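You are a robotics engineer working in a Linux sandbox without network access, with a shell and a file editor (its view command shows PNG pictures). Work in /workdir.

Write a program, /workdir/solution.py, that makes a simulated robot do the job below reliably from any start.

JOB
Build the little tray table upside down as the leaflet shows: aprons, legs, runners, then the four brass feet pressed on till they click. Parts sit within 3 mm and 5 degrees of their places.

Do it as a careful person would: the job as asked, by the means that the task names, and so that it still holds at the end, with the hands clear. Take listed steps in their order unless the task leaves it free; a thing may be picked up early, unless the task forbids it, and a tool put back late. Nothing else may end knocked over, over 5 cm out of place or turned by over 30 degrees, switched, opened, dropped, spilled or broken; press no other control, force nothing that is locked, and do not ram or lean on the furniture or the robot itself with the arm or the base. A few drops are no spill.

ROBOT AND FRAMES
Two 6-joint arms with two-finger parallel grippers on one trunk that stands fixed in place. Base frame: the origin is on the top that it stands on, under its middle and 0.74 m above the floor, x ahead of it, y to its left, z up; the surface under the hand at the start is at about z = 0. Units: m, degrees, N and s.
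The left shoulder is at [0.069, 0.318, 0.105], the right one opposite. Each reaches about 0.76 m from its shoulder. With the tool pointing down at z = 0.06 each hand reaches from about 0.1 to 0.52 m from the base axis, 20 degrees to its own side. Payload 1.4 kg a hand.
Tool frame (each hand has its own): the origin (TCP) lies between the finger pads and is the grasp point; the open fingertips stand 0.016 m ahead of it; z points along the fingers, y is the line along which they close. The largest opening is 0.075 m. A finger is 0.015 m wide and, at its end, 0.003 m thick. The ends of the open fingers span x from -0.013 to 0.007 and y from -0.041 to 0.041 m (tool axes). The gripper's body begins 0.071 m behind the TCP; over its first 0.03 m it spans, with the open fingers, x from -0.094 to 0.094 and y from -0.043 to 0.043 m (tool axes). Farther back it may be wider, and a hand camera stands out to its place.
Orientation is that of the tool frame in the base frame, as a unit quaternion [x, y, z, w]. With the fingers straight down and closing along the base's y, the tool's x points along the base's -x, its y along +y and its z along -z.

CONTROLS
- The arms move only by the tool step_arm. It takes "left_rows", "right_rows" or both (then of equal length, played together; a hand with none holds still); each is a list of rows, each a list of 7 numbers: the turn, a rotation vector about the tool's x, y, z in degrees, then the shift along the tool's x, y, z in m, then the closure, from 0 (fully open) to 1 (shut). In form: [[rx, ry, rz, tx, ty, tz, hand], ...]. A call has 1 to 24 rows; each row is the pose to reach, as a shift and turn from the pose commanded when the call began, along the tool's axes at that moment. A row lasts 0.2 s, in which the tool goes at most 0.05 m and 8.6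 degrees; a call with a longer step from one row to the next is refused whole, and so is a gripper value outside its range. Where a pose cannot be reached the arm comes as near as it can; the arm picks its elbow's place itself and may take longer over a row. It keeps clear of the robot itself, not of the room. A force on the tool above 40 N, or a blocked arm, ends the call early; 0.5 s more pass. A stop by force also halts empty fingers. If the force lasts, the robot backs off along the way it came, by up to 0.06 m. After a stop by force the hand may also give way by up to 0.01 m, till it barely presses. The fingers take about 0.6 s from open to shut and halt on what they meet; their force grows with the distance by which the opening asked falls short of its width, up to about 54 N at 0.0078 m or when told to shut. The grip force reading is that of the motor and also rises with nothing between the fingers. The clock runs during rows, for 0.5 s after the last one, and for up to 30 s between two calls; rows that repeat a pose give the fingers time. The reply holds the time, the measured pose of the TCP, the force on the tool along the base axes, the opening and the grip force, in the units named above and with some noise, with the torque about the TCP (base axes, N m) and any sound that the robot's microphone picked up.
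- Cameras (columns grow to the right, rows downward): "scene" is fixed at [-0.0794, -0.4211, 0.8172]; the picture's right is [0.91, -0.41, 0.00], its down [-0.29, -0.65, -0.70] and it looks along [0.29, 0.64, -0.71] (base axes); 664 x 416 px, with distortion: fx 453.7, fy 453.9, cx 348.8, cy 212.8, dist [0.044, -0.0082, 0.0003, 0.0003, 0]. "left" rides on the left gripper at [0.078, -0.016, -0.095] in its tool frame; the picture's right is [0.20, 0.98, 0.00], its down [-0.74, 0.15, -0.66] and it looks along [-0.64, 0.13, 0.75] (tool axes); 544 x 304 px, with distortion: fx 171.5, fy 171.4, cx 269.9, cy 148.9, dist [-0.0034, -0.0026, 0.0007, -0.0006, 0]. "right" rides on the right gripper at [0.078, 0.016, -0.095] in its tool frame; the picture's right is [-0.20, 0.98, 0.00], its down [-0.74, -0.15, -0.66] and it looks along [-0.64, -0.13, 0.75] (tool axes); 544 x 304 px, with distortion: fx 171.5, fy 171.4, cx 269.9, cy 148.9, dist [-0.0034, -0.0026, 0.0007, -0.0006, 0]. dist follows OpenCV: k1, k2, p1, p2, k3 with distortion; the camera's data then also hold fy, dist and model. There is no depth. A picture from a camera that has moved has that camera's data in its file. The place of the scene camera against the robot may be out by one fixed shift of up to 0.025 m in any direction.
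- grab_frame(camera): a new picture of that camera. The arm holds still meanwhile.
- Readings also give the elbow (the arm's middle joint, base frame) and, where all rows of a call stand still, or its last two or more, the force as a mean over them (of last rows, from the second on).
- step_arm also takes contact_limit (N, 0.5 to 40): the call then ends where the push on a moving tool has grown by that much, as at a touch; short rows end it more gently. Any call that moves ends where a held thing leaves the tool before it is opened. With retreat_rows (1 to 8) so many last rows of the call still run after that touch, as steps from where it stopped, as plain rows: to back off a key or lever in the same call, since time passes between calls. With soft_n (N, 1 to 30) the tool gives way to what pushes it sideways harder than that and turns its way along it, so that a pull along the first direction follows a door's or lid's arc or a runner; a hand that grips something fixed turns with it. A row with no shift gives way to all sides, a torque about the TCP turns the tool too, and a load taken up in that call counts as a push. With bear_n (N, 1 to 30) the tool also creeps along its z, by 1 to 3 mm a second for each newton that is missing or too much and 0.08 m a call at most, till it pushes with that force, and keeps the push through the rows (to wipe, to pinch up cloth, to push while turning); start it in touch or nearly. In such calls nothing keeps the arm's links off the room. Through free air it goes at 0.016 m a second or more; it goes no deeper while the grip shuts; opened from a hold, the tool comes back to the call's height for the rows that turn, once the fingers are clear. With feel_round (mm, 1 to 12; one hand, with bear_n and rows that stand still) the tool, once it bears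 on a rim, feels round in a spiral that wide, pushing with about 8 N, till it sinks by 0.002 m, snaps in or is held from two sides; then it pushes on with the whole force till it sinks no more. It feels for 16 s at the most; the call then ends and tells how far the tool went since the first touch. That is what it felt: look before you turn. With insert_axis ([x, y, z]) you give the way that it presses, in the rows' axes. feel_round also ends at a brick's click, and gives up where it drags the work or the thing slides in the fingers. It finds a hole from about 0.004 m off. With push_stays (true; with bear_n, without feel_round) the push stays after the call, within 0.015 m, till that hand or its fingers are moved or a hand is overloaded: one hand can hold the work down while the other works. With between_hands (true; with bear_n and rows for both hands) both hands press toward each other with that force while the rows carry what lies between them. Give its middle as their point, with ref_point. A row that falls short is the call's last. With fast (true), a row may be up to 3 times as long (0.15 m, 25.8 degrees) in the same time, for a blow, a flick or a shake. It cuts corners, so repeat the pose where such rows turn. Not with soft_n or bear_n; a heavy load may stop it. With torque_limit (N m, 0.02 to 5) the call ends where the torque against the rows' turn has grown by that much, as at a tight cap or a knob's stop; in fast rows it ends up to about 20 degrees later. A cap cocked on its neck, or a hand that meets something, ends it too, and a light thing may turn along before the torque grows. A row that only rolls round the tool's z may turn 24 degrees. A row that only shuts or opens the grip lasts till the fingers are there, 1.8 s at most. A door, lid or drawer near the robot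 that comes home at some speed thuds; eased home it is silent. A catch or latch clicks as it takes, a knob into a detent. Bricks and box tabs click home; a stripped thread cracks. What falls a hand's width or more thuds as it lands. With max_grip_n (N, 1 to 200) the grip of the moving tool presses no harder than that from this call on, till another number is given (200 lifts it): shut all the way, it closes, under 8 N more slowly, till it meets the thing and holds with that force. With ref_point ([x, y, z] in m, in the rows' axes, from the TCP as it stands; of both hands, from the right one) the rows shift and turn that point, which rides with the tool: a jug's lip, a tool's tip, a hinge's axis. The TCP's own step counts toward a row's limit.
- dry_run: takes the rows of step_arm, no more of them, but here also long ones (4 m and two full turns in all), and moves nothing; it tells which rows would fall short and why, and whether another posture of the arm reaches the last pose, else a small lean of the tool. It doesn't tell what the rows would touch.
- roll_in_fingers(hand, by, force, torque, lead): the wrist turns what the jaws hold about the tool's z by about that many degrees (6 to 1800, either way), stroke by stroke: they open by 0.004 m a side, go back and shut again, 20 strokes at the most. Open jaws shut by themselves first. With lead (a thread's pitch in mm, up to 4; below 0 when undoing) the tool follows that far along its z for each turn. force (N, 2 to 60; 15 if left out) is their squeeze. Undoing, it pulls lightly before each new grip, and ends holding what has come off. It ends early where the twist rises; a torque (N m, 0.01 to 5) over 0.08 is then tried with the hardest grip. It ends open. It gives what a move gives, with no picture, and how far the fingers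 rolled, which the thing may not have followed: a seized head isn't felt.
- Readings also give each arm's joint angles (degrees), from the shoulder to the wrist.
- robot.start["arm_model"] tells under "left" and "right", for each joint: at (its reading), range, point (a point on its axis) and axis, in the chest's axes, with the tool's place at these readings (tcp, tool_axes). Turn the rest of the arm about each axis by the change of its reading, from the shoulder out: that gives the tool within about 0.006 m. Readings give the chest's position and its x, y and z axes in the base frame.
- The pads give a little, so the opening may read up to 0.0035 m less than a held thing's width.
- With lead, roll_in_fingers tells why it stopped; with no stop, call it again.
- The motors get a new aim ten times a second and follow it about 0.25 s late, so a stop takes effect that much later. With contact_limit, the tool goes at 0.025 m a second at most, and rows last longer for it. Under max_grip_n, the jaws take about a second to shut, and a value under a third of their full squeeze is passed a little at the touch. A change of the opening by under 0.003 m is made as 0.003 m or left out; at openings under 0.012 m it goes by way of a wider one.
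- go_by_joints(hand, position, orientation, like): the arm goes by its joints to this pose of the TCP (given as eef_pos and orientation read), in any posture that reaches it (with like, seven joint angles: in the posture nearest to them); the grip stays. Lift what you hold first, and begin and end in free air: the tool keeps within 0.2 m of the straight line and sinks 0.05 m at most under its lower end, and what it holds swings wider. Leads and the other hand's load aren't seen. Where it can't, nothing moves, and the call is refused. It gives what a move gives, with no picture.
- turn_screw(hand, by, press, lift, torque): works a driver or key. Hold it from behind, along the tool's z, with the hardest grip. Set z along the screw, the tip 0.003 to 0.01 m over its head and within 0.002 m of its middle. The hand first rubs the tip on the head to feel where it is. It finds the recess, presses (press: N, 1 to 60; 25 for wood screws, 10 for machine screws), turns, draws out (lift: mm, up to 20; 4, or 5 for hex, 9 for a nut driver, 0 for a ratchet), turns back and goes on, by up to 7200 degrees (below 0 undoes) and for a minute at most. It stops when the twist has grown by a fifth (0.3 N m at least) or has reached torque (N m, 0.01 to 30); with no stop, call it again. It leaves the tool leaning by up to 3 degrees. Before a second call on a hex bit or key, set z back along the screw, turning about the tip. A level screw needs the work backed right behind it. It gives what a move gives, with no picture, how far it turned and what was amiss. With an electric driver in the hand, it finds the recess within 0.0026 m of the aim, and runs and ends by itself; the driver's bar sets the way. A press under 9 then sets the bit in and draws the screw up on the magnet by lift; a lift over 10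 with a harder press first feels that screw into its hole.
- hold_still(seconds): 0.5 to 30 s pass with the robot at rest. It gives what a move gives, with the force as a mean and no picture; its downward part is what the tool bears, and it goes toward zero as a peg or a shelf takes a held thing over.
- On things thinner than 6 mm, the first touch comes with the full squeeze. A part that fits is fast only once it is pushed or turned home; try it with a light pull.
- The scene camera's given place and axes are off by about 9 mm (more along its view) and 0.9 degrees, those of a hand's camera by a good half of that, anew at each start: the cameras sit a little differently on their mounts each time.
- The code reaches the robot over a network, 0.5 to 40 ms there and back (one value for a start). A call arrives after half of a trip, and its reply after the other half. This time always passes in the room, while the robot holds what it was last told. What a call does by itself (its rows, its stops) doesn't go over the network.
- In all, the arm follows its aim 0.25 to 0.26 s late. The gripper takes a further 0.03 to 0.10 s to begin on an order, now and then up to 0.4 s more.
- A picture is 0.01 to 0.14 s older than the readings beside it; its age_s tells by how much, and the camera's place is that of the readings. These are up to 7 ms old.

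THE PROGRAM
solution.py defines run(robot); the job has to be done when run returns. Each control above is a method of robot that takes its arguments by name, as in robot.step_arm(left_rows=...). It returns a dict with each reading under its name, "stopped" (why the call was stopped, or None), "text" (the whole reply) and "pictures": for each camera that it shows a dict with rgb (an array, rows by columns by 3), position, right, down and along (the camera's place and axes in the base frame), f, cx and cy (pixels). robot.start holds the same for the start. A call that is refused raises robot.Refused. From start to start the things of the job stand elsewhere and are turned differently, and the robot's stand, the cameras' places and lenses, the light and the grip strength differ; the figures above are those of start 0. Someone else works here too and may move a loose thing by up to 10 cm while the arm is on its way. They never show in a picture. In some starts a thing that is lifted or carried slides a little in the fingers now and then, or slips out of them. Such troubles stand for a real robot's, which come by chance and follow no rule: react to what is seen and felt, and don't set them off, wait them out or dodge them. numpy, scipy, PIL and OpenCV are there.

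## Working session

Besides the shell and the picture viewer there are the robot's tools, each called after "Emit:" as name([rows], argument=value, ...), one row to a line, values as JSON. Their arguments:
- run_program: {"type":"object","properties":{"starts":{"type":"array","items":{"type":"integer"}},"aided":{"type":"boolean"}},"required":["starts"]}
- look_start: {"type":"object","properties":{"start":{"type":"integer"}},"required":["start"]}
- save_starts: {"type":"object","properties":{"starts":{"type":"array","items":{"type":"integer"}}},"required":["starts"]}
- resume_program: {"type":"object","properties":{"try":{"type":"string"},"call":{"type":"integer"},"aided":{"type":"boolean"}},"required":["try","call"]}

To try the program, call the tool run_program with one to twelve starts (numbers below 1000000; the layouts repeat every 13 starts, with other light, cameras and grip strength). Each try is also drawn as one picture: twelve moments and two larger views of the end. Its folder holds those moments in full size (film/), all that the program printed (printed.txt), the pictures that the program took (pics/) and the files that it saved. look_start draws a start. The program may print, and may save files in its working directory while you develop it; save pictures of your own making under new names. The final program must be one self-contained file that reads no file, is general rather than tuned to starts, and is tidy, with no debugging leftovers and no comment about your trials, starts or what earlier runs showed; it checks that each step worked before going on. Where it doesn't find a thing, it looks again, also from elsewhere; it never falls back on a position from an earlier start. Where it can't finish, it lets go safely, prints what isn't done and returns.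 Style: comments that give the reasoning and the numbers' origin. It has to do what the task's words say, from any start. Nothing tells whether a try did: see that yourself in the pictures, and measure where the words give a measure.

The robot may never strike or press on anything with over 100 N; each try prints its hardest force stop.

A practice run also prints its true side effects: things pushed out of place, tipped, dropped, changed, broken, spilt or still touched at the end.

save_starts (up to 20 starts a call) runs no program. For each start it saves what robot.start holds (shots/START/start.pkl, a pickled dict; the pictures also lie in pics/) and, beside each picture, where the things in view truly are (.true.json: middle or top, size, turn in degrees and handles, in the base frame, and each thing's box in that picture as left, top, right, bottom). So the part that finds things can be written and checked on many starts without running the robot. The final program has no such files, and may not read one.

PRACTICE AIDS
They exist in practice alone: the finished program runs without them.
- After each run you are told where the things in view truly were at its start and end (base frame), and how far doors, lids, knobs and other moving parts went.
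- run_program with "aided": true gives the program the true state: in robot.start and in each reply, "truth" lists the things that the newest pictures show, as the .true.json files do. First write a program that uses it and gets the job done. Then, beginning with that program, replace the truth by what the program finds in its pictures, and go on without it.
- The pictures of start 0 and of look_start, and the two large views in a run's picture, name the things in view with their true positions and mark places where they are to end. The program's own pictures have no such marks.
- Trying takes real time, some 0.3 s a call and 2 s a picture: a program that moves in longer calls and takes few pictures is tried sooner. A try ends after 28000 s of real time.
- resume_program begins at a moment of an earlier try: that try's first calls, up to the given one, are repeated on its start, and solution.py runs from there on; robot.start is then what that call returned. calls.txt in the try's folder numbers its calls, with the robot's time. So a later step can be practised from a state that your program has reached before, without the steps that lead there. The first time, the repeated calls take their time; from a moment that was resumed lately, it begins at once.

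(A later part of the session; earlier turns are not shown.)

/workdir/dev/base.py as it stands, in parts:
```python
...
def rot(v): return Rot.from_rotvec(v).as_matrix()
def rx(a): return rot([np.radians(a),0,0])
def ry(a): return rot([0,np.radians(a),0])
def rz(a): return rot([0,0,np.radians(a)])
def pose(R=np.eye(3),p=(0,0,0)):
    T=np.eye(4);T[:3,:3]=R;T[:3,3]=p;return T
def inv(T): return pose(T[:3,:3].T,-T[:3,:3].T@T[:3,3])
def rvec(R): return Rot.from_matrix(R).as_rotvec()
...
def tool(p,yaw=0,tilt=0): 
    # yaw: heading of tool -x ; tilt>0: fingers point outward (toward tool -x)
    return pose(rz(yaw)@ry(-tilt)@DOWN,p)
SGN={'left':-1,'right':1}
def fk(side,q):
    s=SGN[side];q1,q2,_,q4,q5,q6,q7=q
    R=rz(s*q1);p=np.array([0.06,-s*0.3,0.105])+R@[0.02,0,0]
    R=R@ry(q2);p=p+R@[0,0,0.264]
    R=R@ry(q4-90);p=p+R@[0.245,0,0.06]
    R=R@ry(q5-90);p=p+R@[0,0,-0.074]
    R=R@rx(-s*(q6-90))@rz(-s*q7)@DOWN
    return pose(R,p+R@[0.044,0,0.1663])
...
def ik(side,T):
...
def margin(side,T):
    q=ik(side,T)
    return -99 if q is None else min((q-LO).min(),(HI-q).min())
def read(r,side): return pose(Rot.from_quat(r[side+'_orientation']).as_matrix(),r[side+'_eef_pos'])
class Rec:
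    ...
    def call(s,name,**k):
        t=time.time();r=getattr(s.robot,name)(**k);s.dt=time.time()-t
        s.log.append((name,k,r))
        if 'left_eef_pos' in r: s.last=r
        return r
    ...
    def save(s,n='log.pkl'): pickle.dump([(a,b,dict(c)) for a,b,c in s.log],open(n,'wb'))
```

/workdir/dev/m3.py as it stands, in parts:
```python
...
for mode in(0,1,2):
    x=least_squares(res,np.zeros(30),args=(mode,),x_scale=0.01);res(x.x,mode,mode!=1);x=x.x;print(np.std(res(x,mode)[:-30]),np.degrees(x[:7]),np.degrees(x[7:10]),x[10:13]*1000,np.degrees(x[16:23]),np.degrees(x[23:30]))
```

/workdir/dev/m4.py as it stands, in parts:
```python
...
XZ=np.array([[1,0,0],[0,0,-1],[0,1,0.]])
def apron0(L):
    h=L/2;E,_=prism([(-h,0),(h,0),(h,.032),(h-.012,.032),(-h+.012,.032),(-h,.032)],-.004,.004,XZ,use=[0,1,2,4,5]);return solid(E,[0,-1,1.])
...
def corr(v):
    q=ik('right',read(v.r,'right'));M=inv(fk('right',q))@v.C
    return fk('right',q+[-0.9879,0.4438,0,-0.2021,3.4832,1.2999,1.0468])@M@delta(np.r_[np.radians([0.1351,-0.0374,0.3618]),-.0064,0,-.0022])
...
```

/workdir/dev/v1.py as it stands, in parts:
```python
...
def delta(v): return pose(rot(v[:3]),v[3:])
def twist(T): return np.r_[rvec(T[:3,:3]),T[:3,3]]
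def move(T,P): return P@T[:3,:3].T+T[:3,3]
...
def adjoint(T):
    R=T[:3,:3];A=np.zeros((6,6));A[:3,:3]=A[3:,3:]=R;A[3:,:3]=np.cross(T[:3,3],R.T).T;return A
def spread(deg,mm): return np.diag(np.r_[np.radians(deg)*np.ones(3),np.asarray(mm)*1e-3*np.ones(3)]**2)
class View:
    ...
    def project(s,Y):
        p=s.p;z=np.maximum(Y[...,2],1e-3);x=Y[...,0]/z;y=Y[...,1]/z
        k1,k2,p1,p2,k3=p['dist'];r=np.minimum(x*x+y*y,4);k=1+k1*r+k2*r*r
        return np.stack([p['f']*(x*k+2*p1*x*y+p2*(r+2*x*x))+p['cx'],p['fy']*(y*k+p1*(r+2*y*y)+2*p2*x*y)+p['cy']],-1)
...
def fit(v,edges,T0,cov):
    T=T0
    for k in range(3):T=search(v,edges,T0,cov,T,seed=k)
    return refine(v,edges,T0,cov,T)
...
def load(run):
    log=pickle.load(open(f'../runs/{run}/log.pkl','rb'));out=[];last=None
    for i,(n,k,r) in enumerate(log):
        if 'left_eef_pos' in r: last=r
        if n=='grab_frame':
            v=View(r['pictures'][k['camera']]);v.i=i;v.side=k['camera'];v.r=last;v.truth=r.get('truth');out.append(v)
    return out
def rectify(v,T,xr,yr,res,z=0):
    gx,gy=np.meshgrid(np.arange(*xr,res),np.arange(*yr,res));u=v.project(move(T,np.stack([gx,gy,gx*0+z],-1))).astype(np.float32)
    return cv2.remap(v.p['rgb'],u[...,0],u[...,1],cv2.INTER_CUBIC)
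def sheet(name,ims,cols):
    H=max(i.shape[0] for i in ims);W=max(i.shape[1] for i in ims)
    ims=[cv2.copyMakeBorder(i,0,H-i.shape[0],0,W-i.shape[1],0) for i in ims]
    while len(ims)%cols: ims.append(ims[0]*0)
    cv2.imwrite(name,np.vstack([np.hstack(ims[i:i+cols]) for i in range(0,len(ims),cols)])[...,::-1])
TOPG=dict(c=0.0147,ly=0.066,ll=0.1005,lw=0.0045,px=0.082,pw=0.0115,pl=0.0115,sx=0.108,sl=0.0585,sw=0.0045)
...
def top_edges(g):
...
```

View /workdir/pics/a.png

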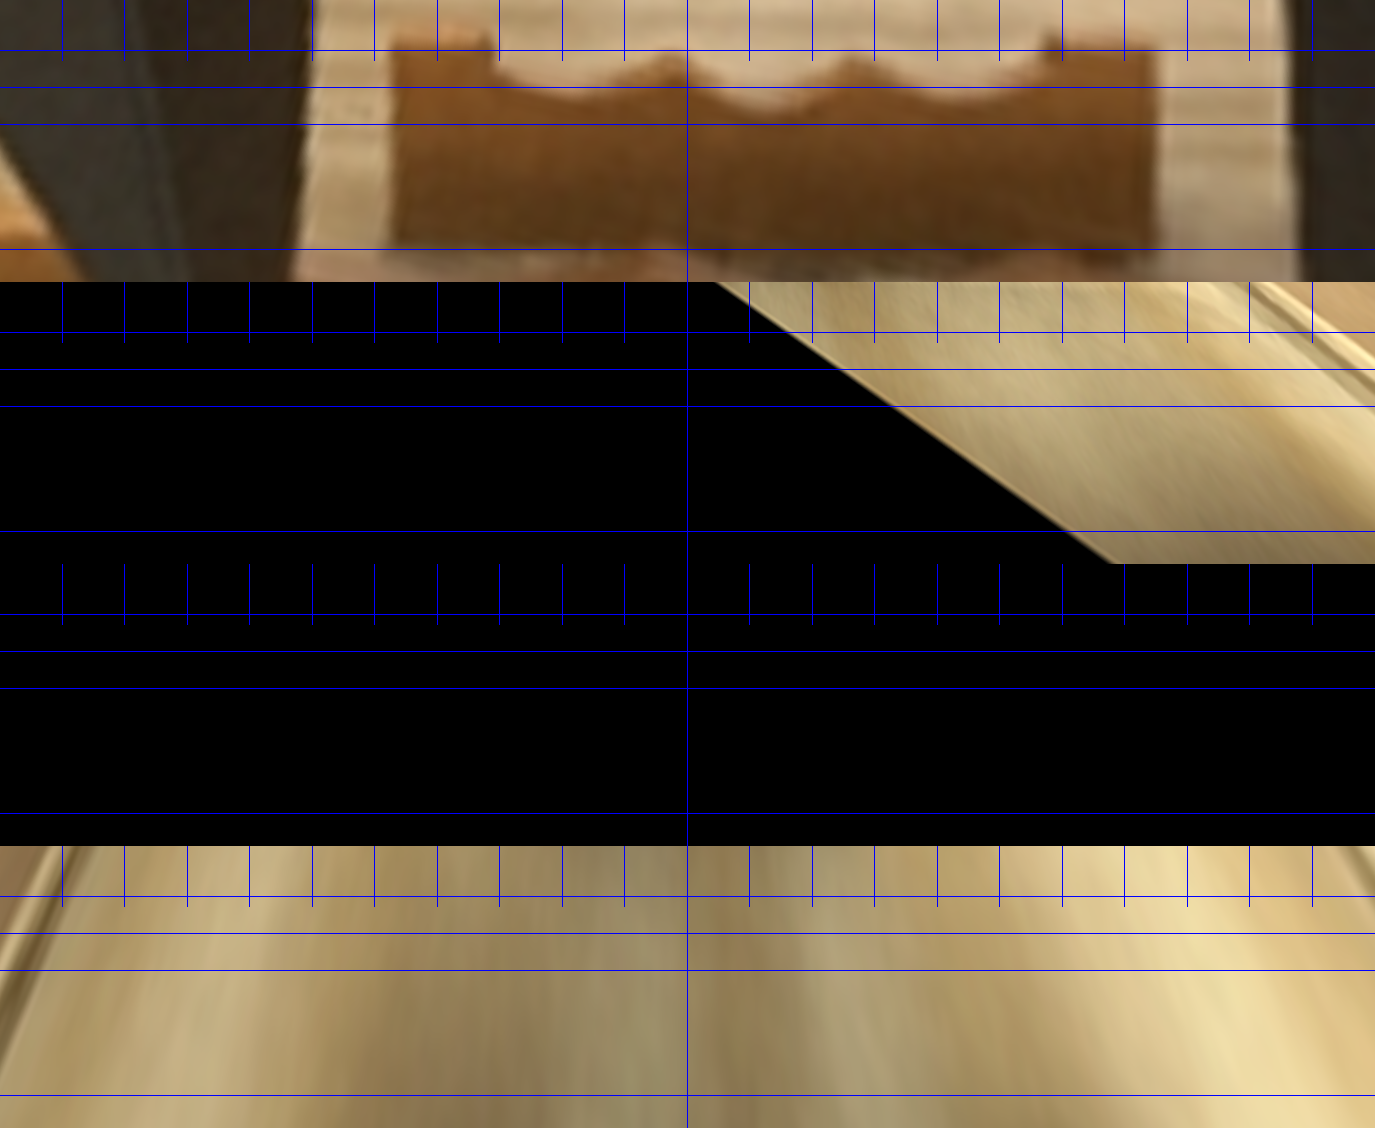

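```bash
cd /workdir/dev && cat > m5.py <<'E'
from m4 import *
ims=[]
A={'s1':(.116,pose(rz(-89),[.475,-.461,0])),'l1':(.2,pose(rz(-90),[.405,-.465,.005])),'l2':(.2,pose(rz(-90),[.36,-.465,.005])),'s2':(.116,pose(rz(-90),[.27,-.465,.005]))}
for i,n in((45,'l2'),(45,'l1'),(47,'l2'),(47,'l1'),(49,'s1'),(51,'s2'),(37,'l1'),(37,'s1'),(39,'s1'),(41,'l2'),(43,'l2')):
    v=byi[i];L,O=A[n];T0=inv(corr(v))@O;f=fit(v,apron0(L),T0,spread(1,6));print(i,n,f['n'],int(f['good']),twist(inv(T0)@f['T'])*[57,57,57,1e3,1e3,1e3],v.r['right_joint angles'])
    eye=inv(f['T'])[:3,3];im=rectify(v,f['T']@pose(XZ),(-.11,.11),(-.005,.04),0.00016,-0.004*np.sign(eye[1]))[::-1].copy()
    for x in np.arange(-.1,.101,.01):cv2.line(im,(int((x+.11)/.00016),0),(int((x+.11)/.00016),60 if abs(x)>1e-6 else 300),(0,0,255))
    for z in(0,.02,.026,.032):cv2.line(im,(0,int((.04-z)/.00016)),(2000,int((.04-z)/.00016)),(0,0,255))
    ims.append(im)
sheet('../pics/a.png',ims[2:5],1)
E
python3 m5.py
```

```text
45 l2 64 21 [  0.0137   0.203   -0.7755   1.7647 -12.3798  -2.7682] [-26.5, 16.6, 0.0, 100.2, 40.8, 79.2, -24.7]
45 l1 102 58 [  0.014   -0.3791  -1.0572   8.6306 -14.3475  -2.4204] [-26.5, 16.6, 0.0, 100.2, 40.8, 79.2, -24.7]
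47 l2 0 0 [0. 0. 0. 0. 0. 0.] [-22.2, 32.1, 0.0, 77.6, 46.4, 80.6, -20.3]
47 l1 29 2 [-0.0224  0.0784 -0.0621 -0.2331 -1.1739 -1.6736] [-22.2, 32.1, 0.0, 77.6, 46.4, 80.6, -20.3]
49 s1 78 32 [-0.0363  0.3573 -0.118  10.2354 -2.2516 -7.4716] [-34.2, -0.1, 0.0, 117.8, 41.5, 76.4, -31.8]
51 s2 78 53 [ -0.1727  -0.1433  -0.8671   6.6273 -20.29     0.5764] [-30.0, 11.9, 0.0, 90.0, 77.8, 89.9, -30.2]
37 l1 89 24 [-0.1372  0.379  -1.1786  0.4479 12.5987  4.5157] [-30.0, 16.7, 0.0, 93.6, 69.4, 90.3, 60.0]
37 s1 85 48 [  0.0731  -0.0039  -1.4813   9.3914 -18.167   -1.9013] [-30.0, 16.7, 0.0, 93.6, 69.4, 90.3, 60.0]
39 s1 45 24 [ -0.0255   0.5635  -1.075    0.5332 -14.9303  -7.4072] [-38.9, 26.5, 0.0, 85.9, 67.5, 90.5, 51.1]
41 l2 88 0 [ 0.0033 -0.0103 -0.0148  0.3686 -0.1307  0.3626] [-28.9, 29.9, 0.0, 76.8, 73.2, 89.9, 11.5]
43 l2 102 56 [ -0.0002   0.035   -0.7277   7.6701 -19.3758  -0.7763] [-24.6, 29.5, 0.0, 80.3, 70.5, 90.0, -24.2]
```

View /workdir/pics/a.png

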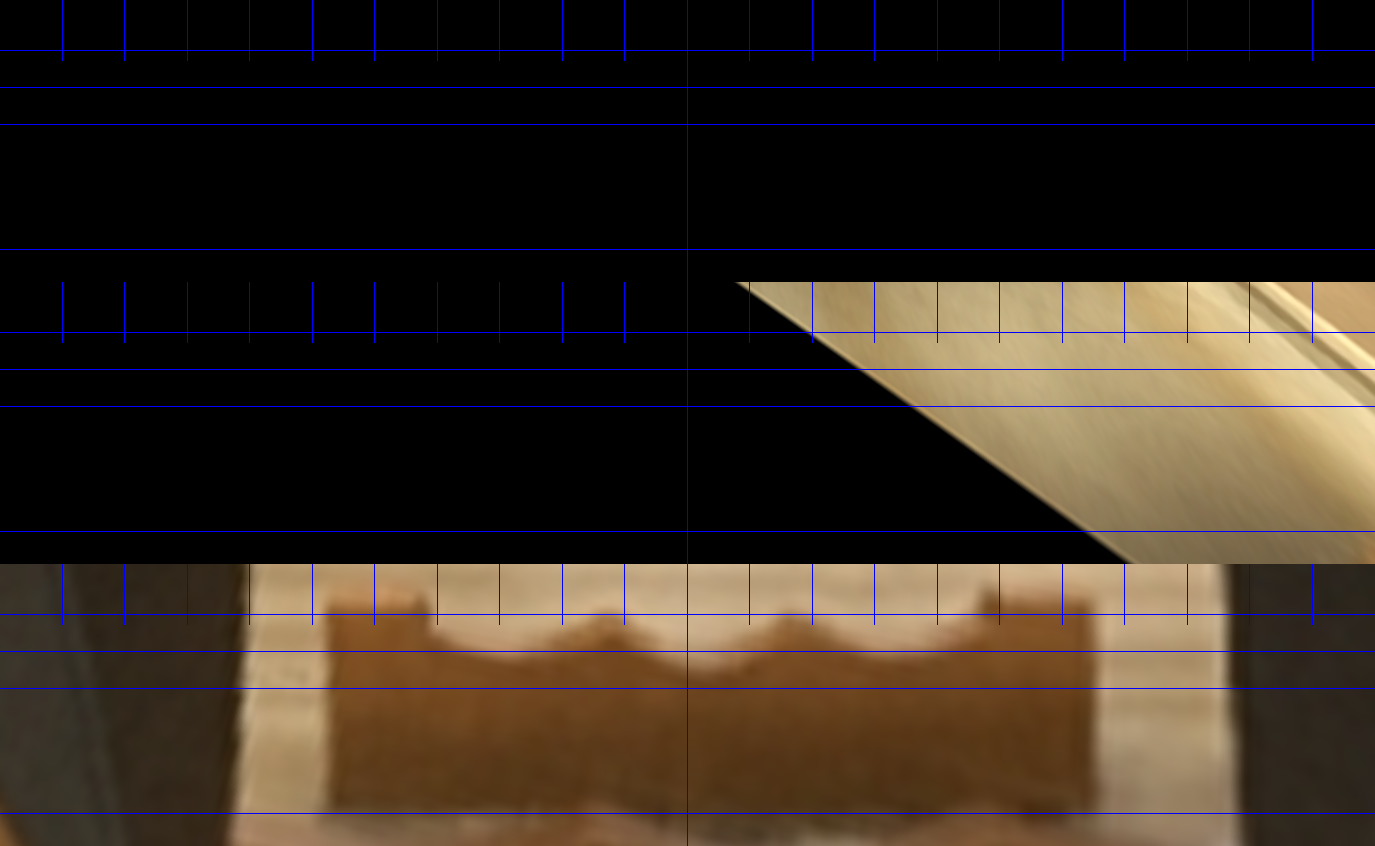

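```bash
cd /workdir/dev && cat > m6.py <<'E'
from m4 import *
ims=[]
A={'s1':(.116,pose(rz(-89),[.475,-.461,0])),'l1':(.2,pose(rz(-90),[.405,-.465,.005])),'l2':(.2,pose(rz(-90),[.36,-.465,.005])),'s2':(.116,pose(rz(-90),[.27,-.465,.005]))}
for i in(37,43):
    v=byi[i];im=cv2.resize(v.p['rgb'],None,fx=1.5,fy=1.5)
    for C,col in((v.C,(255,0,0)),(corr(v),(0,255,0))):
      for L,O in A.values():
        for u in v.project(move(inv(C)@O,apron0(L).P)):cv2.circle(im,tuple((u*1.5).astype(int)),1,col,-1)
      for u in v.project(move(inv(C)@pose(rz(-12),[0.315,-0.204,0]),top_edges(list(TOPG.values())).P)):cv2.circle(im,tuple((u*1.5).astype(int)),1,col,-1)
    ims.append(im);print(corr(v)-v.C,[(t['name'],t['centre']) for t in v.truth])
sheet('../pics/a.png',ims,2)
E
python3 m6.py; sed -i 's/np.degrees(x\[23:30\]))$/np.degrees(x[23:30]),x[13:16])/' m3.py; python3 m3.py | tail -1
```

```text
[[-0.0106  0.0125 -0.0732 -0.0119]
 [-0.0387 -0.0034  0.0174 -0.0004]
 [-0.0649 -0.001   0.0014  0.001 ]
 [ 0.      0.      0.      0.    ]] [('tray table top', [0.315, -0.204, 0.009]), ('long apron', [0.36, -0.465, 0.021]), ('short apron', [0.27, -0.465, 0.021]), ('foot runner', [0.163, 0.016, 0.017]), ('long apron', [0.405, -0.465, 0.021]), ('short apron', [0.475, -0.461, 0.016]), ('foot runner', [0.163, -0.474, 0.017]), ('forked leg', [0.367, 0.251, 0.064]), ('forked leg', [0.367, 0.181, 0.064]), ('forked leg', [0.368, 0.111, 0.064]), ('forked leg', [0.368, 0.041, 0.064]), ('brass foot', [0.404, 0.245, 0.012]), ('brass foot', [0.328, 0.093, 0.012]), ('brass foot', [0.313, 0.19, 0.012]), ('brass foot', [0.464, 0.066, 0.007]), ('apron tray', [0.31, -0.465, 0.008])]
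[[ 0.0388  0.0369 -0.0604 -0.0124]
 [-0.0091 -0.0367 -0.0164 -0.0061]
 [-0.0061 -0.055  -0.0442  0.0085]
 [ 0.      0.      0.      0.    ]] [('tray table top', [0.315, -0.204, 0.009]), ('long apron', [0.36, -0.465, 0.021]), ('short apron', [0.27, -0.465, 0.021]), ('foot runner', [0.163, 0.016, 0.017]), ('long apron', [0.405, -0.465, 0.021]), ('short apron', [0.475, -0.461, 0.016]), ('foot runner', [0.163, -0.474, 0.017]), ('forked leg', [0.367, 0.251, 0.064]), ('forked leg', [0.367, 0.181, 0.064]), ('forked leg', [0.368, 0.111, 0.064]), ('forked leg', [0.368, 0.041, 0.064]), ('brass foot', [0.404, 0.245, 0.012]), ('brass foot', [0.328, 0.093, 0.012]), ('brass foot', [0.313, 0.19, 0.012]), ('brass foot', [0.464, 0.066, 0.007]), ('apron tray', [0.31, -0.465, 0.008])]
2.0713760303296067 [-0.9524  0.8077 -0.     -1.3181  3.564   1.3117  0.9307] [ 0.1656 -0.0152  0.3365] [-6.0418  0.0052 -2.0158] [ 0.      0.0202 -0.     -0.1642 -0.5284  0.2263  0.    ] [-0.2026 -0.0184 -0.      0.0212 -0.13   -0.0973 -0.079 ] [-0.0117 -0.0096 -0.0057]
```

View /workdir/pics/a.png

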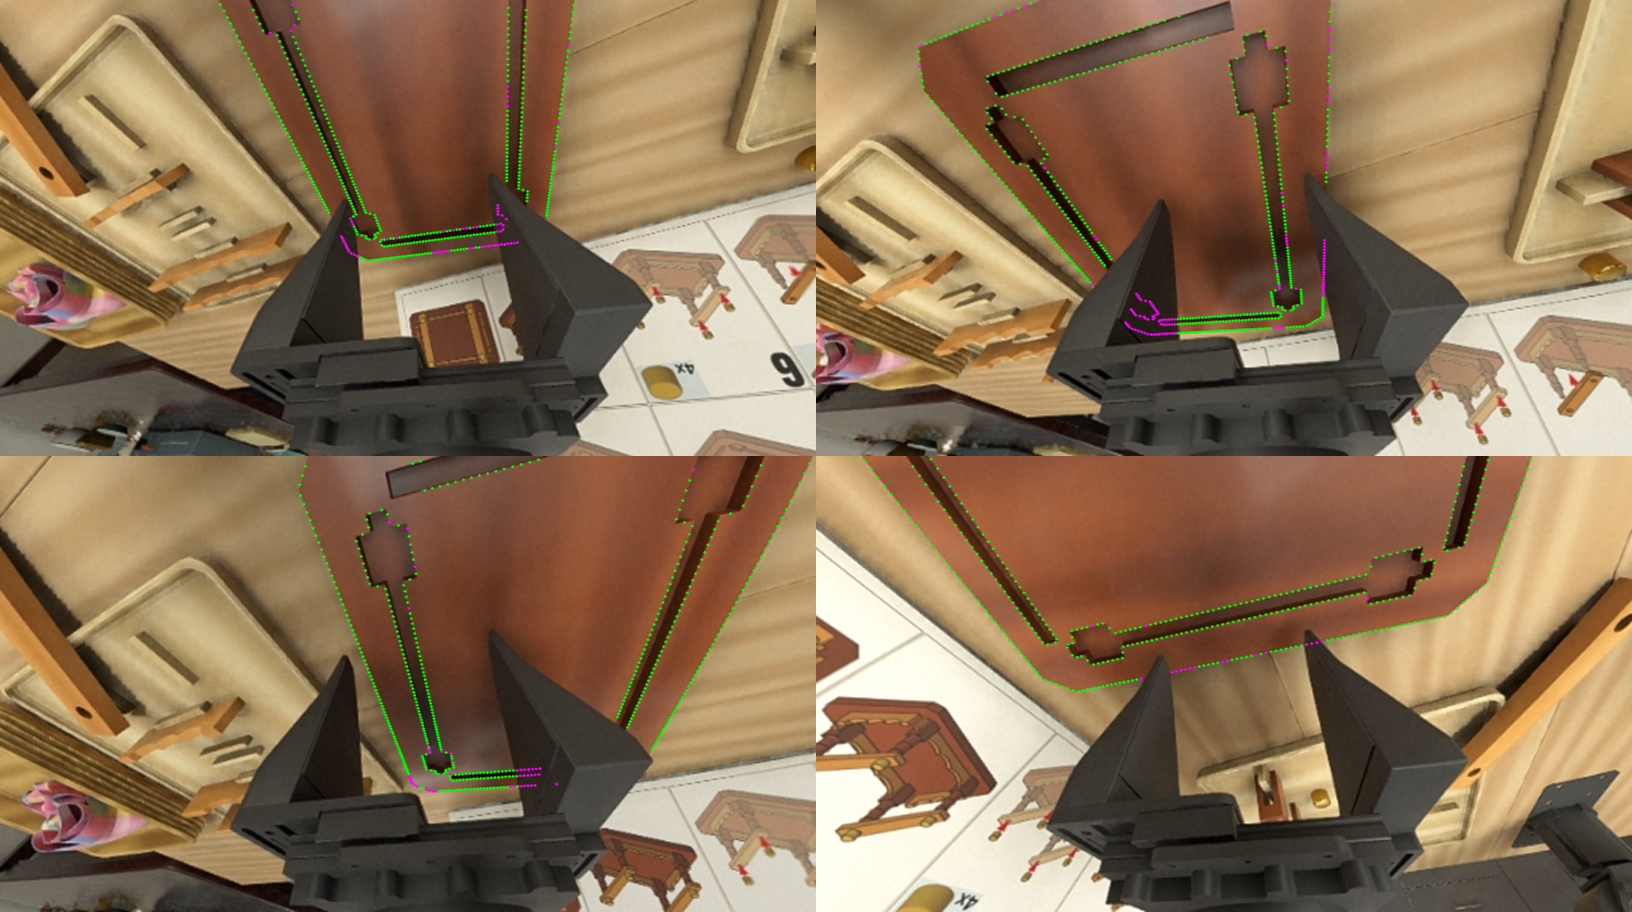

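```bash
cd /workdir/dev && cat > e3.py <<'E'
def run(robot):
    R=Rec(robot);rs=np.random.RandomState(1)
    top=[t for t in robot.start['truth'] if t['name']=='tray table top'][0];c=np.array(top['centre'])
    def go(h,T,pic=True,**k):
        r=R.move(h,T,**k);R.log[-1][1]['cmd']=T
        if r['stopped']: print(r['stopped'])
        if pic: r=R.call('grab_frame',camera=h)
        return r
    order=('left','right') if c[1]>0 else ('right','left')
    for h in order:
        s=-SGN[h];home=read(robot.start,h)
        def hd(p): return np.degrees(np.arctan2(p[1]-s*0.3,p[0]-0.06))
        p=np.r_[home[:2,3],0.18];go(h,tool(p,hd(p)*0.5,20),False)
        p=np.array([0.3,s*0.25,0.18]);go(h,tool(p,0,15),False)
        n=0;N=36 if h==order[0] else 16
        for k in range(20000):
            p=np.array([c[0]+rs.uniform(-.09,.1),c[1]+rs.uniform(-.13,.13),rs.uniform(0.07,0.2)])
            if h!=order[0]: p[1]=c[1]+s*rs.uniform(0,0.2);p[2]=rs.uniform(.15,.2)
            T=tool(p,hd(p)+rs.uniform(-100,100),rs.uniform(-5,25));T[:3,:3]=T[:3,:3]@rx(rs.uniform(-8,8))
            if margin(h,T)<4 or (T@[.078,0,-.095,1])[0]>0.42: continue
            D=inv(R.cmd[h])@T
            if np.linalg.norm(rvec(D[:3,:3]))>1.3: continue
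            if min(margin(h,R.cmd[h]@pose(rot(rvec(D[:3,:3])*a),D[:3,3]*a)) for a in(.25,.5,.75))<1: continue
            cam=(T@[.078,0,-.095,1])[:3];d=T[:3,:3]@[-.4,0,.9]
            if (c-cam)@d/np.linalg.norm(c-cam)<0.8: continue
            go(h,T);n+=1
            if n>=N:break
        print(h,n)
        if h==order[0]:
            T=tool([c[0]+0.04,c[1],0.07],0,5);go(h,tool([c[0]+0.04,c[1],0.13],0,5),False);go(h,T)
            for ax in range(3):
                for d in [1,2,3,4,5,6,5,4,3,2,1,0,-1,-2]:
                    U=T.copy();U[ax,3]+=d*1e-3;go(h,U,pic=d%2==0)
            for d in [.5,1,1.5,2,1.5,1,.5,0,-.5]:
                U=T.copy();U[:3,:3]=rz(d)@U[:3,:3];go(h,U)
            go(h,tool([c[0]+0.04,c[1],0.17],0,15),False)
        p=np.array([0.3,s*0.3,0.18]);go(h,tool(p,0,15),False)
        if h==order[0]: p=np.array([0.16,s*0.55,0.18]);go(h,tool(p,s*60,15),False)
    R.save()
E
cat base.py e3.py > ../solution.py
```

```text
(no output)
```

Emit:
run_program(starts=[1,4,10], aided=true)

```text
start 1: the program ran to its end; ended at 162 s after 196 calls; force stops 0; side effects: none; picture: runs/005_start1/film.png
truly, at the start (base frame, m): tray table top middle [0.297, 0.127, 0.009], turned -95.0 degrees; long apron middle [0.367, -0.171, 0.021], turned -93.0 degrees; short apron middle [0.277, -0.166, 0.021], turned -93.0 degrees; foot runner middle [0.268, 0.491, 0.011], turned -89.0 degrees; long apron middle [0.412, -0.174, 0.021], turned -93.0 degrees; short apron middle [0.322, -0.168, 0.021], turned -93.0 degrees; foot runner middle [0.196, -0.12, 0.019], turned 81.0 degrees; forked leg middle [0.375, 0.55, 0.064], turned -90.0 degrees; forked leg middle [0.375, 0.48, 0.064], turned -90.0 degrees; forked leg middle [0.375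, 0.41, 0.064], turned -90.0 degrees; forked leg middle [0.375, 0.34, 0.064], turned -90.0 degrees; brass foot middle [0.301, 0.608, 0.007], turned 86.0 degrees; brass foot middle [0.165, 0.39, 0.007], turned -131.0 degrees; brass foot middle [0.34, 0.448, 0.012], turned -93.0 degrees; brass foot middle [0.452, 0.425, 0.007], turned -15.0 degrees; patchwork cloth middle [0.329, -0.433, 0.024], its own corners [[0.332, -0.445, 0.006], [0.3, -0.549, 0.006], [0.359, -0.396, 0.031], [0.298, -0.38, 0.014]], 15% lying open
truly, at the end (base frame, m): tray table top middle [0.297, 0.127, 0.009], turned -95.0 degrees; long apron middle [0.367, -0.171, 0.021], turned -93.0 degrees; short apron middle [0.277, -0.166, 0.021], turned -93.0 degrees; foot runner middle [0.268, 0.491, 0.011], turned -89.0 degrees; long apron middle [0.412, -0.174, 0.021], turned -93.0 degrees; short apron middle [0.322, -0.168, 0.021], turned -93.0 degrees; foot runner middle [0.196, -0.12, 0.019], turned 81.0 degrees; forked leg middle [0.375, 0.55, 0.064], turned -90.0 degrees; forked leg middle [0.375, 0.48, 0.064], turned -90.0 degrees; forked leg middle [0.375, 0.41, 0.064], turned -90.0 degrees; forked leg middle [0.375, 0.34, 0.064], turned -90.0 degrees; brass foot middle [0.301, 0.608, 0.007], turned 86.0 degrees; brass foot middle [0.165, 0.39, 0.007], turned -131.0 degrees; brass foot middle [0.34, 0.448, 0.012], turned -93.0 degrees; brass foot middle [0.452, 0.425, 0.007], turned -15.0 degrees; patchwork cloth middle [0.329, -0.433, 0.024], its own corners [[0.332, -0.445, 0.006], [0.3, -0.549, 0.006], [0.359, -0.396, 0.031], [0.298, -0.38, 0.014]], 15% lying open
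left 36
right 16

start 4: the program ran to its end; ended at 158 s after 196 calls; force stops 0; side effects: none; picture: runs/005_start4/film.png
truly, at the start (base frame, m): tray table top middle [0.276, -0.179, 0.009], turned -157.0 degrees; long apron middle [0.36, -0.465, 0.021], turned -90.0 degrees; short apron middle [0.27, -0.465, 0.021], turned -90.0 degrees; foot runner middle [0.218, 0.079, 0.019], turned -105.0 degrees; long apron middle [0.405, -0.465, 0.021], turned -90.0 degrees; short apron middle [0.456, -0.373, 0.016], turned 90.0 degrees; foot runner middle [0.196, -0.493, 0.019], turned -120.0 degrees; forked leg middle [0.382, 0.252, 0.064], turned -91.0 degrees; forked leg middle [0.381, 0.182, 0.064], turned -91.0 degrees; forked leg middle [0.38, 0.112, 0.064], turned -91.0 degrees; forked leg middle [0.38, 0.042, 0.064], turned -91.0 degrees; brass foot middle [0.456, 0.295, 0.007], turned -76.0 degrees; brass foot middle [0.31, 0.155, 0.012], turned -157.0 degrees; brass foot middle [0.329, 0.086, 0.012], turned -148.0 degrees; brass foot middle [0.277, 0.114, 0.012], turned 24.0 degrees; leg tray middle [0.316, 0.147, 0.012], turned -91.0 degrees
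truly, at the end (base frame, m): tray table top middle [0.276, -0.179, 0.009], turned -157.0 degrees; long apron middle [0.36, -0.465, 0.021], turned -90.0 degrees; short apron middle [0.27, -0.465, 0.021], turned -90.0 degrees; foot runner middle [0.218, 0.079, 0.019], turned -105.0 degrees; long apron middle [0.405, -0.465, 0.021], turned -90.0 degrees; short apron middle [0.456, -0.373, 0.016], turned 90.0 degrees; foot runner middle [0.196, -0.493, 0.019], turned -120.0 degrees; forked leg middle [0.381, 0.182, 0.064], turned -91.0 degrees; forked leg middle [0.38, 0.112, 0.064], turned -91.0 degrees; forked leg middle [0.38, 0.042, 0.064], turned -91.0 degrees; brass foot middle [0.456, 0.295, 0.007], turned -76.0 degrees; brass foot middle [0.329, 0.086, 0.012], turned -148.0 degrees; brass foot middle [0.277, 0.114, 0.012], turned 24.0 degrees; leg tray middle [0.316, 0.147, 0.012], turned -91.0 degrees; apron tray middle [0.31, -0.465, 0.008], turned -90.0 degrees; patchwork cloth middle [0.329, -0.733, 0.024], its own corners [[0.332, -0.745, 0.006], [0.3, -0.849, 0.006], [0.359, -0.696, 0.031], [0.298, -0.68, 0.014]], 15% lying open
right 36
left 16

start 10: the program ran to its end; ended at 163 s after 196 calls; force stops 0; side effects: none; picture: runs/005_start10/film.png
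truly, at the start (base frame, m): tray table top middle [0.294, 0.119, 0.009], turned -89.0 degrees; long apron middle [0.367, -0.162, 0.021], turned -90.0 degrees; short apron middle [0.298, -0.208, 0.021], turned -88.0 degrees; foot runner middle [0.249, 0.456, 0.016], turned -25.0 degrees; long apron middle [0.412, -0.162, 0.021], turned -90.0 degrees; short apron middle [0.322, -0.162, 0.021], turned -90.0 degrees; foot runner middle [0.2, -0.129, 0.019], turned -121.0 degrees; forked leg middle [0.375, 0.55, 0.064], turned -90.0 degrees; forked leg middle [0.375, 0.48, 0.064], turned -90.0 degrees; forked leg middle [0.375, 0.41, 0.064], turned -90.0 degrees; forked leg middle [0.375, 0.34, 0.064], turned -90.0 degrees; brass foot middle [0.452, 0.6, 0.007], turned 65.0 degrees; brass foot middle [0.418, 0.391, 0.012], turned -107.0 degrees; brass foot middle [0.376, 0.29, 0.007], turned -97.0 degrees; brass foot middle [0.172, 0.29, 0.007], turned 60.0 degrees; patchwork cloth middle [0.329, -0.433, 0.024], its own corners [[0.332, -0.445, 0.006], [0.3, -0.549, 0.006], [0.359, -0.396, 0.031], [0.298, -0.38, 0.014]], 15% lying open
truly, at the end (base frame, m): tray table top middle [0.294, 0.119, 0.009], turned -89.0 degrees; long apron middle [0.367, -0.162, 0.021], turned -90.0 degrees; short apron middle [0.298, -0.208, 0.021], turned -88.0 degrees; foot runner middle [0.249, 0.456, 0.016], turned -25.0 degrees; long apron middle [0.412, -0.162, 0.021], turned -90.0 degrees; short apron middle [0.322, -0.162, 0.021], turned -90.0 degrees; foot runner middle [0.2, -0.129, 0.019], turned -121.0 degrees; forked leg middle [0.375, 0.55, 0.064], turned -90.0 degrees; forked leg middle [0.375, 0.48, 0.064], turned -90.0 degrees; forked leg middle [0.375, 0.41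, 0.064], turned -90.0 degrees; forked leg middle [0.375, 0.34, 0.064], turned -90.0 degrees; brass foot middle [0.452, 0.6, 0.007], turned 65.0 degrees; brass foot middle [0.418, 0.391, 0.012], turned -107.0 degrees; brass foot middle [0.376, 0.29, 0.007], turned -97.0 degrees; brass foot middle [0.172, 0.29, 0.007], turned 60.0 degrees; patchwork cloth middle [0.329, -0.433, 0.024], its own corners [[0.332, -0.445, 0.006], [0.3, -0.549, 0.006], [0.359, -0.396, 0.031], [0.298, -0.38, 0.014]], 15% lying open
left 36
right 16
```

```bash
cd /workdir; ls -la --time-style=full-iso runs/*/log.pkl runs/*/printed.txt solution.py
```

```text
-rw-r--r-- 1 agent agent     7347 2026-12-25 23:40:35.263507944 +0000 runs/003_start0/printed.txt
-rw-r--r-- 1 agent agent 21491422 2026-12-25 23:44:10.843498262 +0000 runs/004_start2/log.pkl
-rw-r--r-- 1 agent agent        0 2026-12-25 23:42:26.219502961 +0000 runs/004_start2/printed.txt
-rw-r--r-- 1 agent agent 43807061 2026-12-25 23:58:47.583458889 +0000 runs/005_start1/log.pkl
-rw-r--r-- 1 agent agent       17 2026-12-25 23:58:45.991458960 +0000 runs/005_start1/printed.txt
-rw-r--r-- 1 agent agent 43807562 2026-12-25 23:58:46.723458927 +0000 runs/005_start10/log.pkl
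-rw-r--r-- 1 agent agent       17 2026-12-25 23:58:44.387459032 +0000 runs/005_start10/printed.txt
-rw-r--r-- 1 agent agent 43769516 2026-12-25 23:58:41.267459172 +0000 runs/005_start4/log.pkl
-rw-r--r-- 1 agent agent       17 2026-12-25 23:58:39.371459257 +0000 runs/005_start4/printed.txt
-rw-r--r-- 1 agent agent     5089 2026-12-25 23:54:00.495471781 +0000 solution.py
```

```bash
cd /workdir/dev && export OMP_NUM_THREADS=1 && cat > c1.py <<'E'
import v1
from v1 import *
v1.GAMMA=1.5
TOPG.update(c=.015,ll=.1006,lw=.0046,pw=.0117,pl=.0117,sl=.0586,sw=.0046)
e=top_edges(list(TOPG.values()));out={}
for s in (1,4,10):
    V=load(f'005_start{s}');log=pickle.load(open(f'../runs/005_start{s}/log.pkl','rb'))
    t=[t for t in V[0].truth if t['name']=='tray table top'][0];O=pose(rz(t['yaw']),[*t['centre'][:2],0]);rows=[]
    for v in V:
        T0=inv(v.C)@O;A=adjoint(inv(T0));f=fit(v,e,T0,A@spread(2.5,8)@A.T)
        rows.append(dict(side=v.side,C=v.C,T=f['T'],H=f['H'],n=f['n'],good=f['good'],r={k:x for k,x in v.r.items() if k not in('truth','pictures')},cmd=log[v.i-1][1].get('cmd'),i=v.i))
    print(s,np.round(sorted(r['good']/max(r['n'],1) for r in rows)[:10],2));out[s]=(O,rows)
pickle.dump(out,open('cal.pkl','wb'))
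E
python3 c1.py; cat > c2.py <<'E'
from v1 import *
def grav(side,q):
    def com(q):
        T=fk(side,q);R=ry(q[1]);e=R@[0,0,.264];w=e+R@ry(q[3]-90)@[.245,0,.06]
        return 9.81*(1.3*e[2]/2+1.0*(e[2]+w[2])/2+0.4*w[2]+1.0*(T@[-.044,0,-.12,1])[2])
    return np.array([(com(q+np.eye(7)[k]*1e-3)-com(q))/np.radians(1e-3) for k in range(7)])
D=pickle.load(open('cal.pkl','rb'))
for s,(O,rows) in D.items():
    side=rows[0]['side'];rows=[r for r in rows[:36] if r['good']>0.6*r['n'] and r['good']>150]
    Q=[ik(side,read(r['r'],side)) for r in rows];G=np.array([grav(side,q) for q in Q]);prev=[Q[0]]+Q[:-1];Qm=np.mean(Q,0)
    blocks=dict(off=(7,.04),mr=(3,.01),mt=(3,.004),top=(3,[.005,.0003,.0003]),grav=(7,.01),gsign=(7,.01),dirn=(7,.01),scale=(7,.03),br=(3,.02),bt=(3,.01),quad=(7,.05))
    def res(x,use,show=False):
        p={};k=0;pri=[]
        for n,(m,sd) in blocks.items():
            p[n]=x[k:k+m]*sd if n in use else np.zeros(m);k+=m*(n in use)
        out=[];Oo=O@delta([0,0,*p['top'],0])
        for r,q,g,qp in zip(rows,Q,G,prev):
            M=inv(fk(side,q))@r['C'];z=np.radians(q-Qm)
            dq=p['off']+p['grav']*g+p['gsign']*np.tanh(g/0.03)+p['dirn']*np.sign(q-qp)+p['scale']*z+p['quad']*z*z
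            B=pose(p=[.06,-SGN[side]*.3,0]);C=B@delta(np.r_[p['br'],p['bt']])@inv(B)@fk(side,q+np.degrees(dq))@M@delta(np.r_[p['mr'],p['mt']]);E=C@r['T']@inv(Oo);Tt=fk(side,q)
            out.append(np.r_[np.degrees(rvec(E[:3,:3])),(E@Tt-Tt)[:3,3]*1000])
        if show:
            print('  ',use[4:],'rms',np.std(out,0).round(2))
            if show>1:
                for n in use:print('      ',n,(p[n]*(1000 if n in('mt','bt') else 57.3)).round(2))
        return np.r_[(np.array(out)/[.1,.1,.1,.4,.4,.4]).ravel(),x]
    print(s,side,len(rows))
    for ex in([],['grav'],['gsign'],['dirn'],['scale'],['br','bt'],['scale','quad'],['scale','quad','dirn','grav','gsign']):
        use=['off','mr','mt','top']+ex;x=least_squares(res,np.zeros(sum(blocks[n][0] for n in use)),args=(use,),max_nfev=4).x;res(x,use,1+(len(ex)>3))
E
python3 c2.py
```

```text
1 [0.62 0.79 0.79 0.79 0.8  0.8  0.8  0.81 0.82 0.82]
4 [0.65 0.7  0.71 0.74 0.76 0.78 0.78 0.79 0.79 0.83]
10 [0.66 0.66 0.75 0.77 0.79 0.79 0.8  0.81 0.81 0.82]
1 left 36
   [] rms [0.25 0.2  0.26 0.87 1.04 1.02]
   ['grav'] rms [0.23 0.14 0.26 0.65 0.99 0.95]
   ['gsign'] rms [0.24 0.16 0.26 0.78 1.04 1.  ]
   ['dirn'] rms [0.23 0.19 0.2  0.79 0.66 0.89]
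   ['scale'] rms [0.23 0.17 0.23 0.9  0.75 0.99]
   ['br', 'bt'] rms [0.18 0.2  0.21 0.54 0.83 0.5 ]
   ['scale', 'quad'] rms [0.23 0.17 0.22 0.91 0.74 1.  ]
   ['scale', 'quad', 'dirn', 'grav', 'gsign'] rms [0.21 0.16 0.18 0.63 0.62 0.87]
       off [ 0.4   0.27  0.   -1.13 -0.15  0.16 -2.09]
       mr [-0.08 -0.76 -0.43]
       mt [-2.18  0.57 -3.94]
       top [-0.16 -0.01 -0.02]
       scale [-0.15  0.52  0.    0.05 -0.05  0.14 -0.06]
       quad [ 0.76 -0.21  0.   -0.1   0.29  0.23  0.1 ]
       dirn [-0.13  0.03 -0.   -0.07 -0.03 -0.01 -0.1 ]
       grav [-0.    0.04  0.   -0.27 -0.58  0.04 -0.  ]
       gsign [ 0.   -0.02 -0.    0.07 -0.06 -0.11  0.  ]
4 right 36
   [] rms [0.22 0.15 0.17 0.75 0.63 0.8 ]
   ['grav'] rms [0.21 0.12 0.16 0.48 0.49 0.54]
   ['gsign'] rms [0.22 0.14 0.16 0.58 0.59 0.78]
   ['dirn'] rms [0.22 0.14 0.11 0.78 0.53 0.77]
   ['scale'] rms [0.2  0.15 0.16 0.69 0.62 0.56]
   ['br', 'bt'] rms [0.14 0.14 0.16 0.41 0.51 0.39]
   ['scale', 'quad'] rms [0.19 0.16 0.16 0.68 0.61 0.54]
   ['scale', 'quad', 'dirn', 'grav', 'gsign'] rms [0.18 0.11 0.12 0.4  0.37 0.46]
       off [ 1.32 -0.29  0.    1.83 -1.61  1.53  1.19]
       mr [-0.22  0.07  0.21]
       mt [-0.95 -1.76 -3.31]
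       top [ 0.33 -0.08 -0.  ]
       scale [ 0.2   1.36 -0.    0.07  0.24 -0.17  0.07]
       quad [ 0.   -0.84  0.   -0.    0.96  0.54  0.09]
       dirn [-0.09 -0.08 -0.   -0.   -0.02  0.02 -0.1 ]
       grav [-0.    0.07  0.    0.24 -0.89 -0.02  0.  ]
       gsign [ 0.    0.02 -0.   -0.11 -0.07 -0.13 -0.  ]
10 left 36
   [] rms [0.18 0.16 0.19 0.67 0.57 1.08]
   ['grav'] rms [0.17 0.12 0.19 0.58 0.59 0.74]
   ['gsign'] rms [0.18 0.14 0.2  0.63 0.59 1.07]
   ['dirn'] rms [0.17 0.17 0.16 0.67 0.45 0.89]
   ['scale'] rms [0.17 0.14 0.19 0.7  0.52 0.76]
   ['br', 'bt'] rms [0.12 0.16 0.15 0.45 0.57 0.38]
   ['scale', 'quad'] rms [0.16 0.14 0.18 0.7  0.53 0.76]
   ['scale', 'quad', 'dirn', 'grav', 'gsign'] rms [0.16 0.13 0.16 0.53 0.46 0.7 ]
       off [-0.13 -1.35 -0.    0.8  -1.88 -1.21  1.02]
       mr [-0.01  0.03 -0.29]
       mt [3.1  2.73 2.71]
       top [-0.46  0.05  0.07]
       scale [ 0.31 -0.08  0.   -0.    0.   -0.14  0.02]
       quad [ 0.57 -0.5   0.   -0.13  1.44  0.17  0.08]
       dirn [-0.11 -0.    0.   -0.03 -0.01 -0.01 -0.04]
       grav [ 0.   -0.11 -0.   -0.14 -0.32 -0.   -0.  ]
       gsign [-0.    0.08  0.   -0.05 -0.07 -0.03 -0.  ]
```

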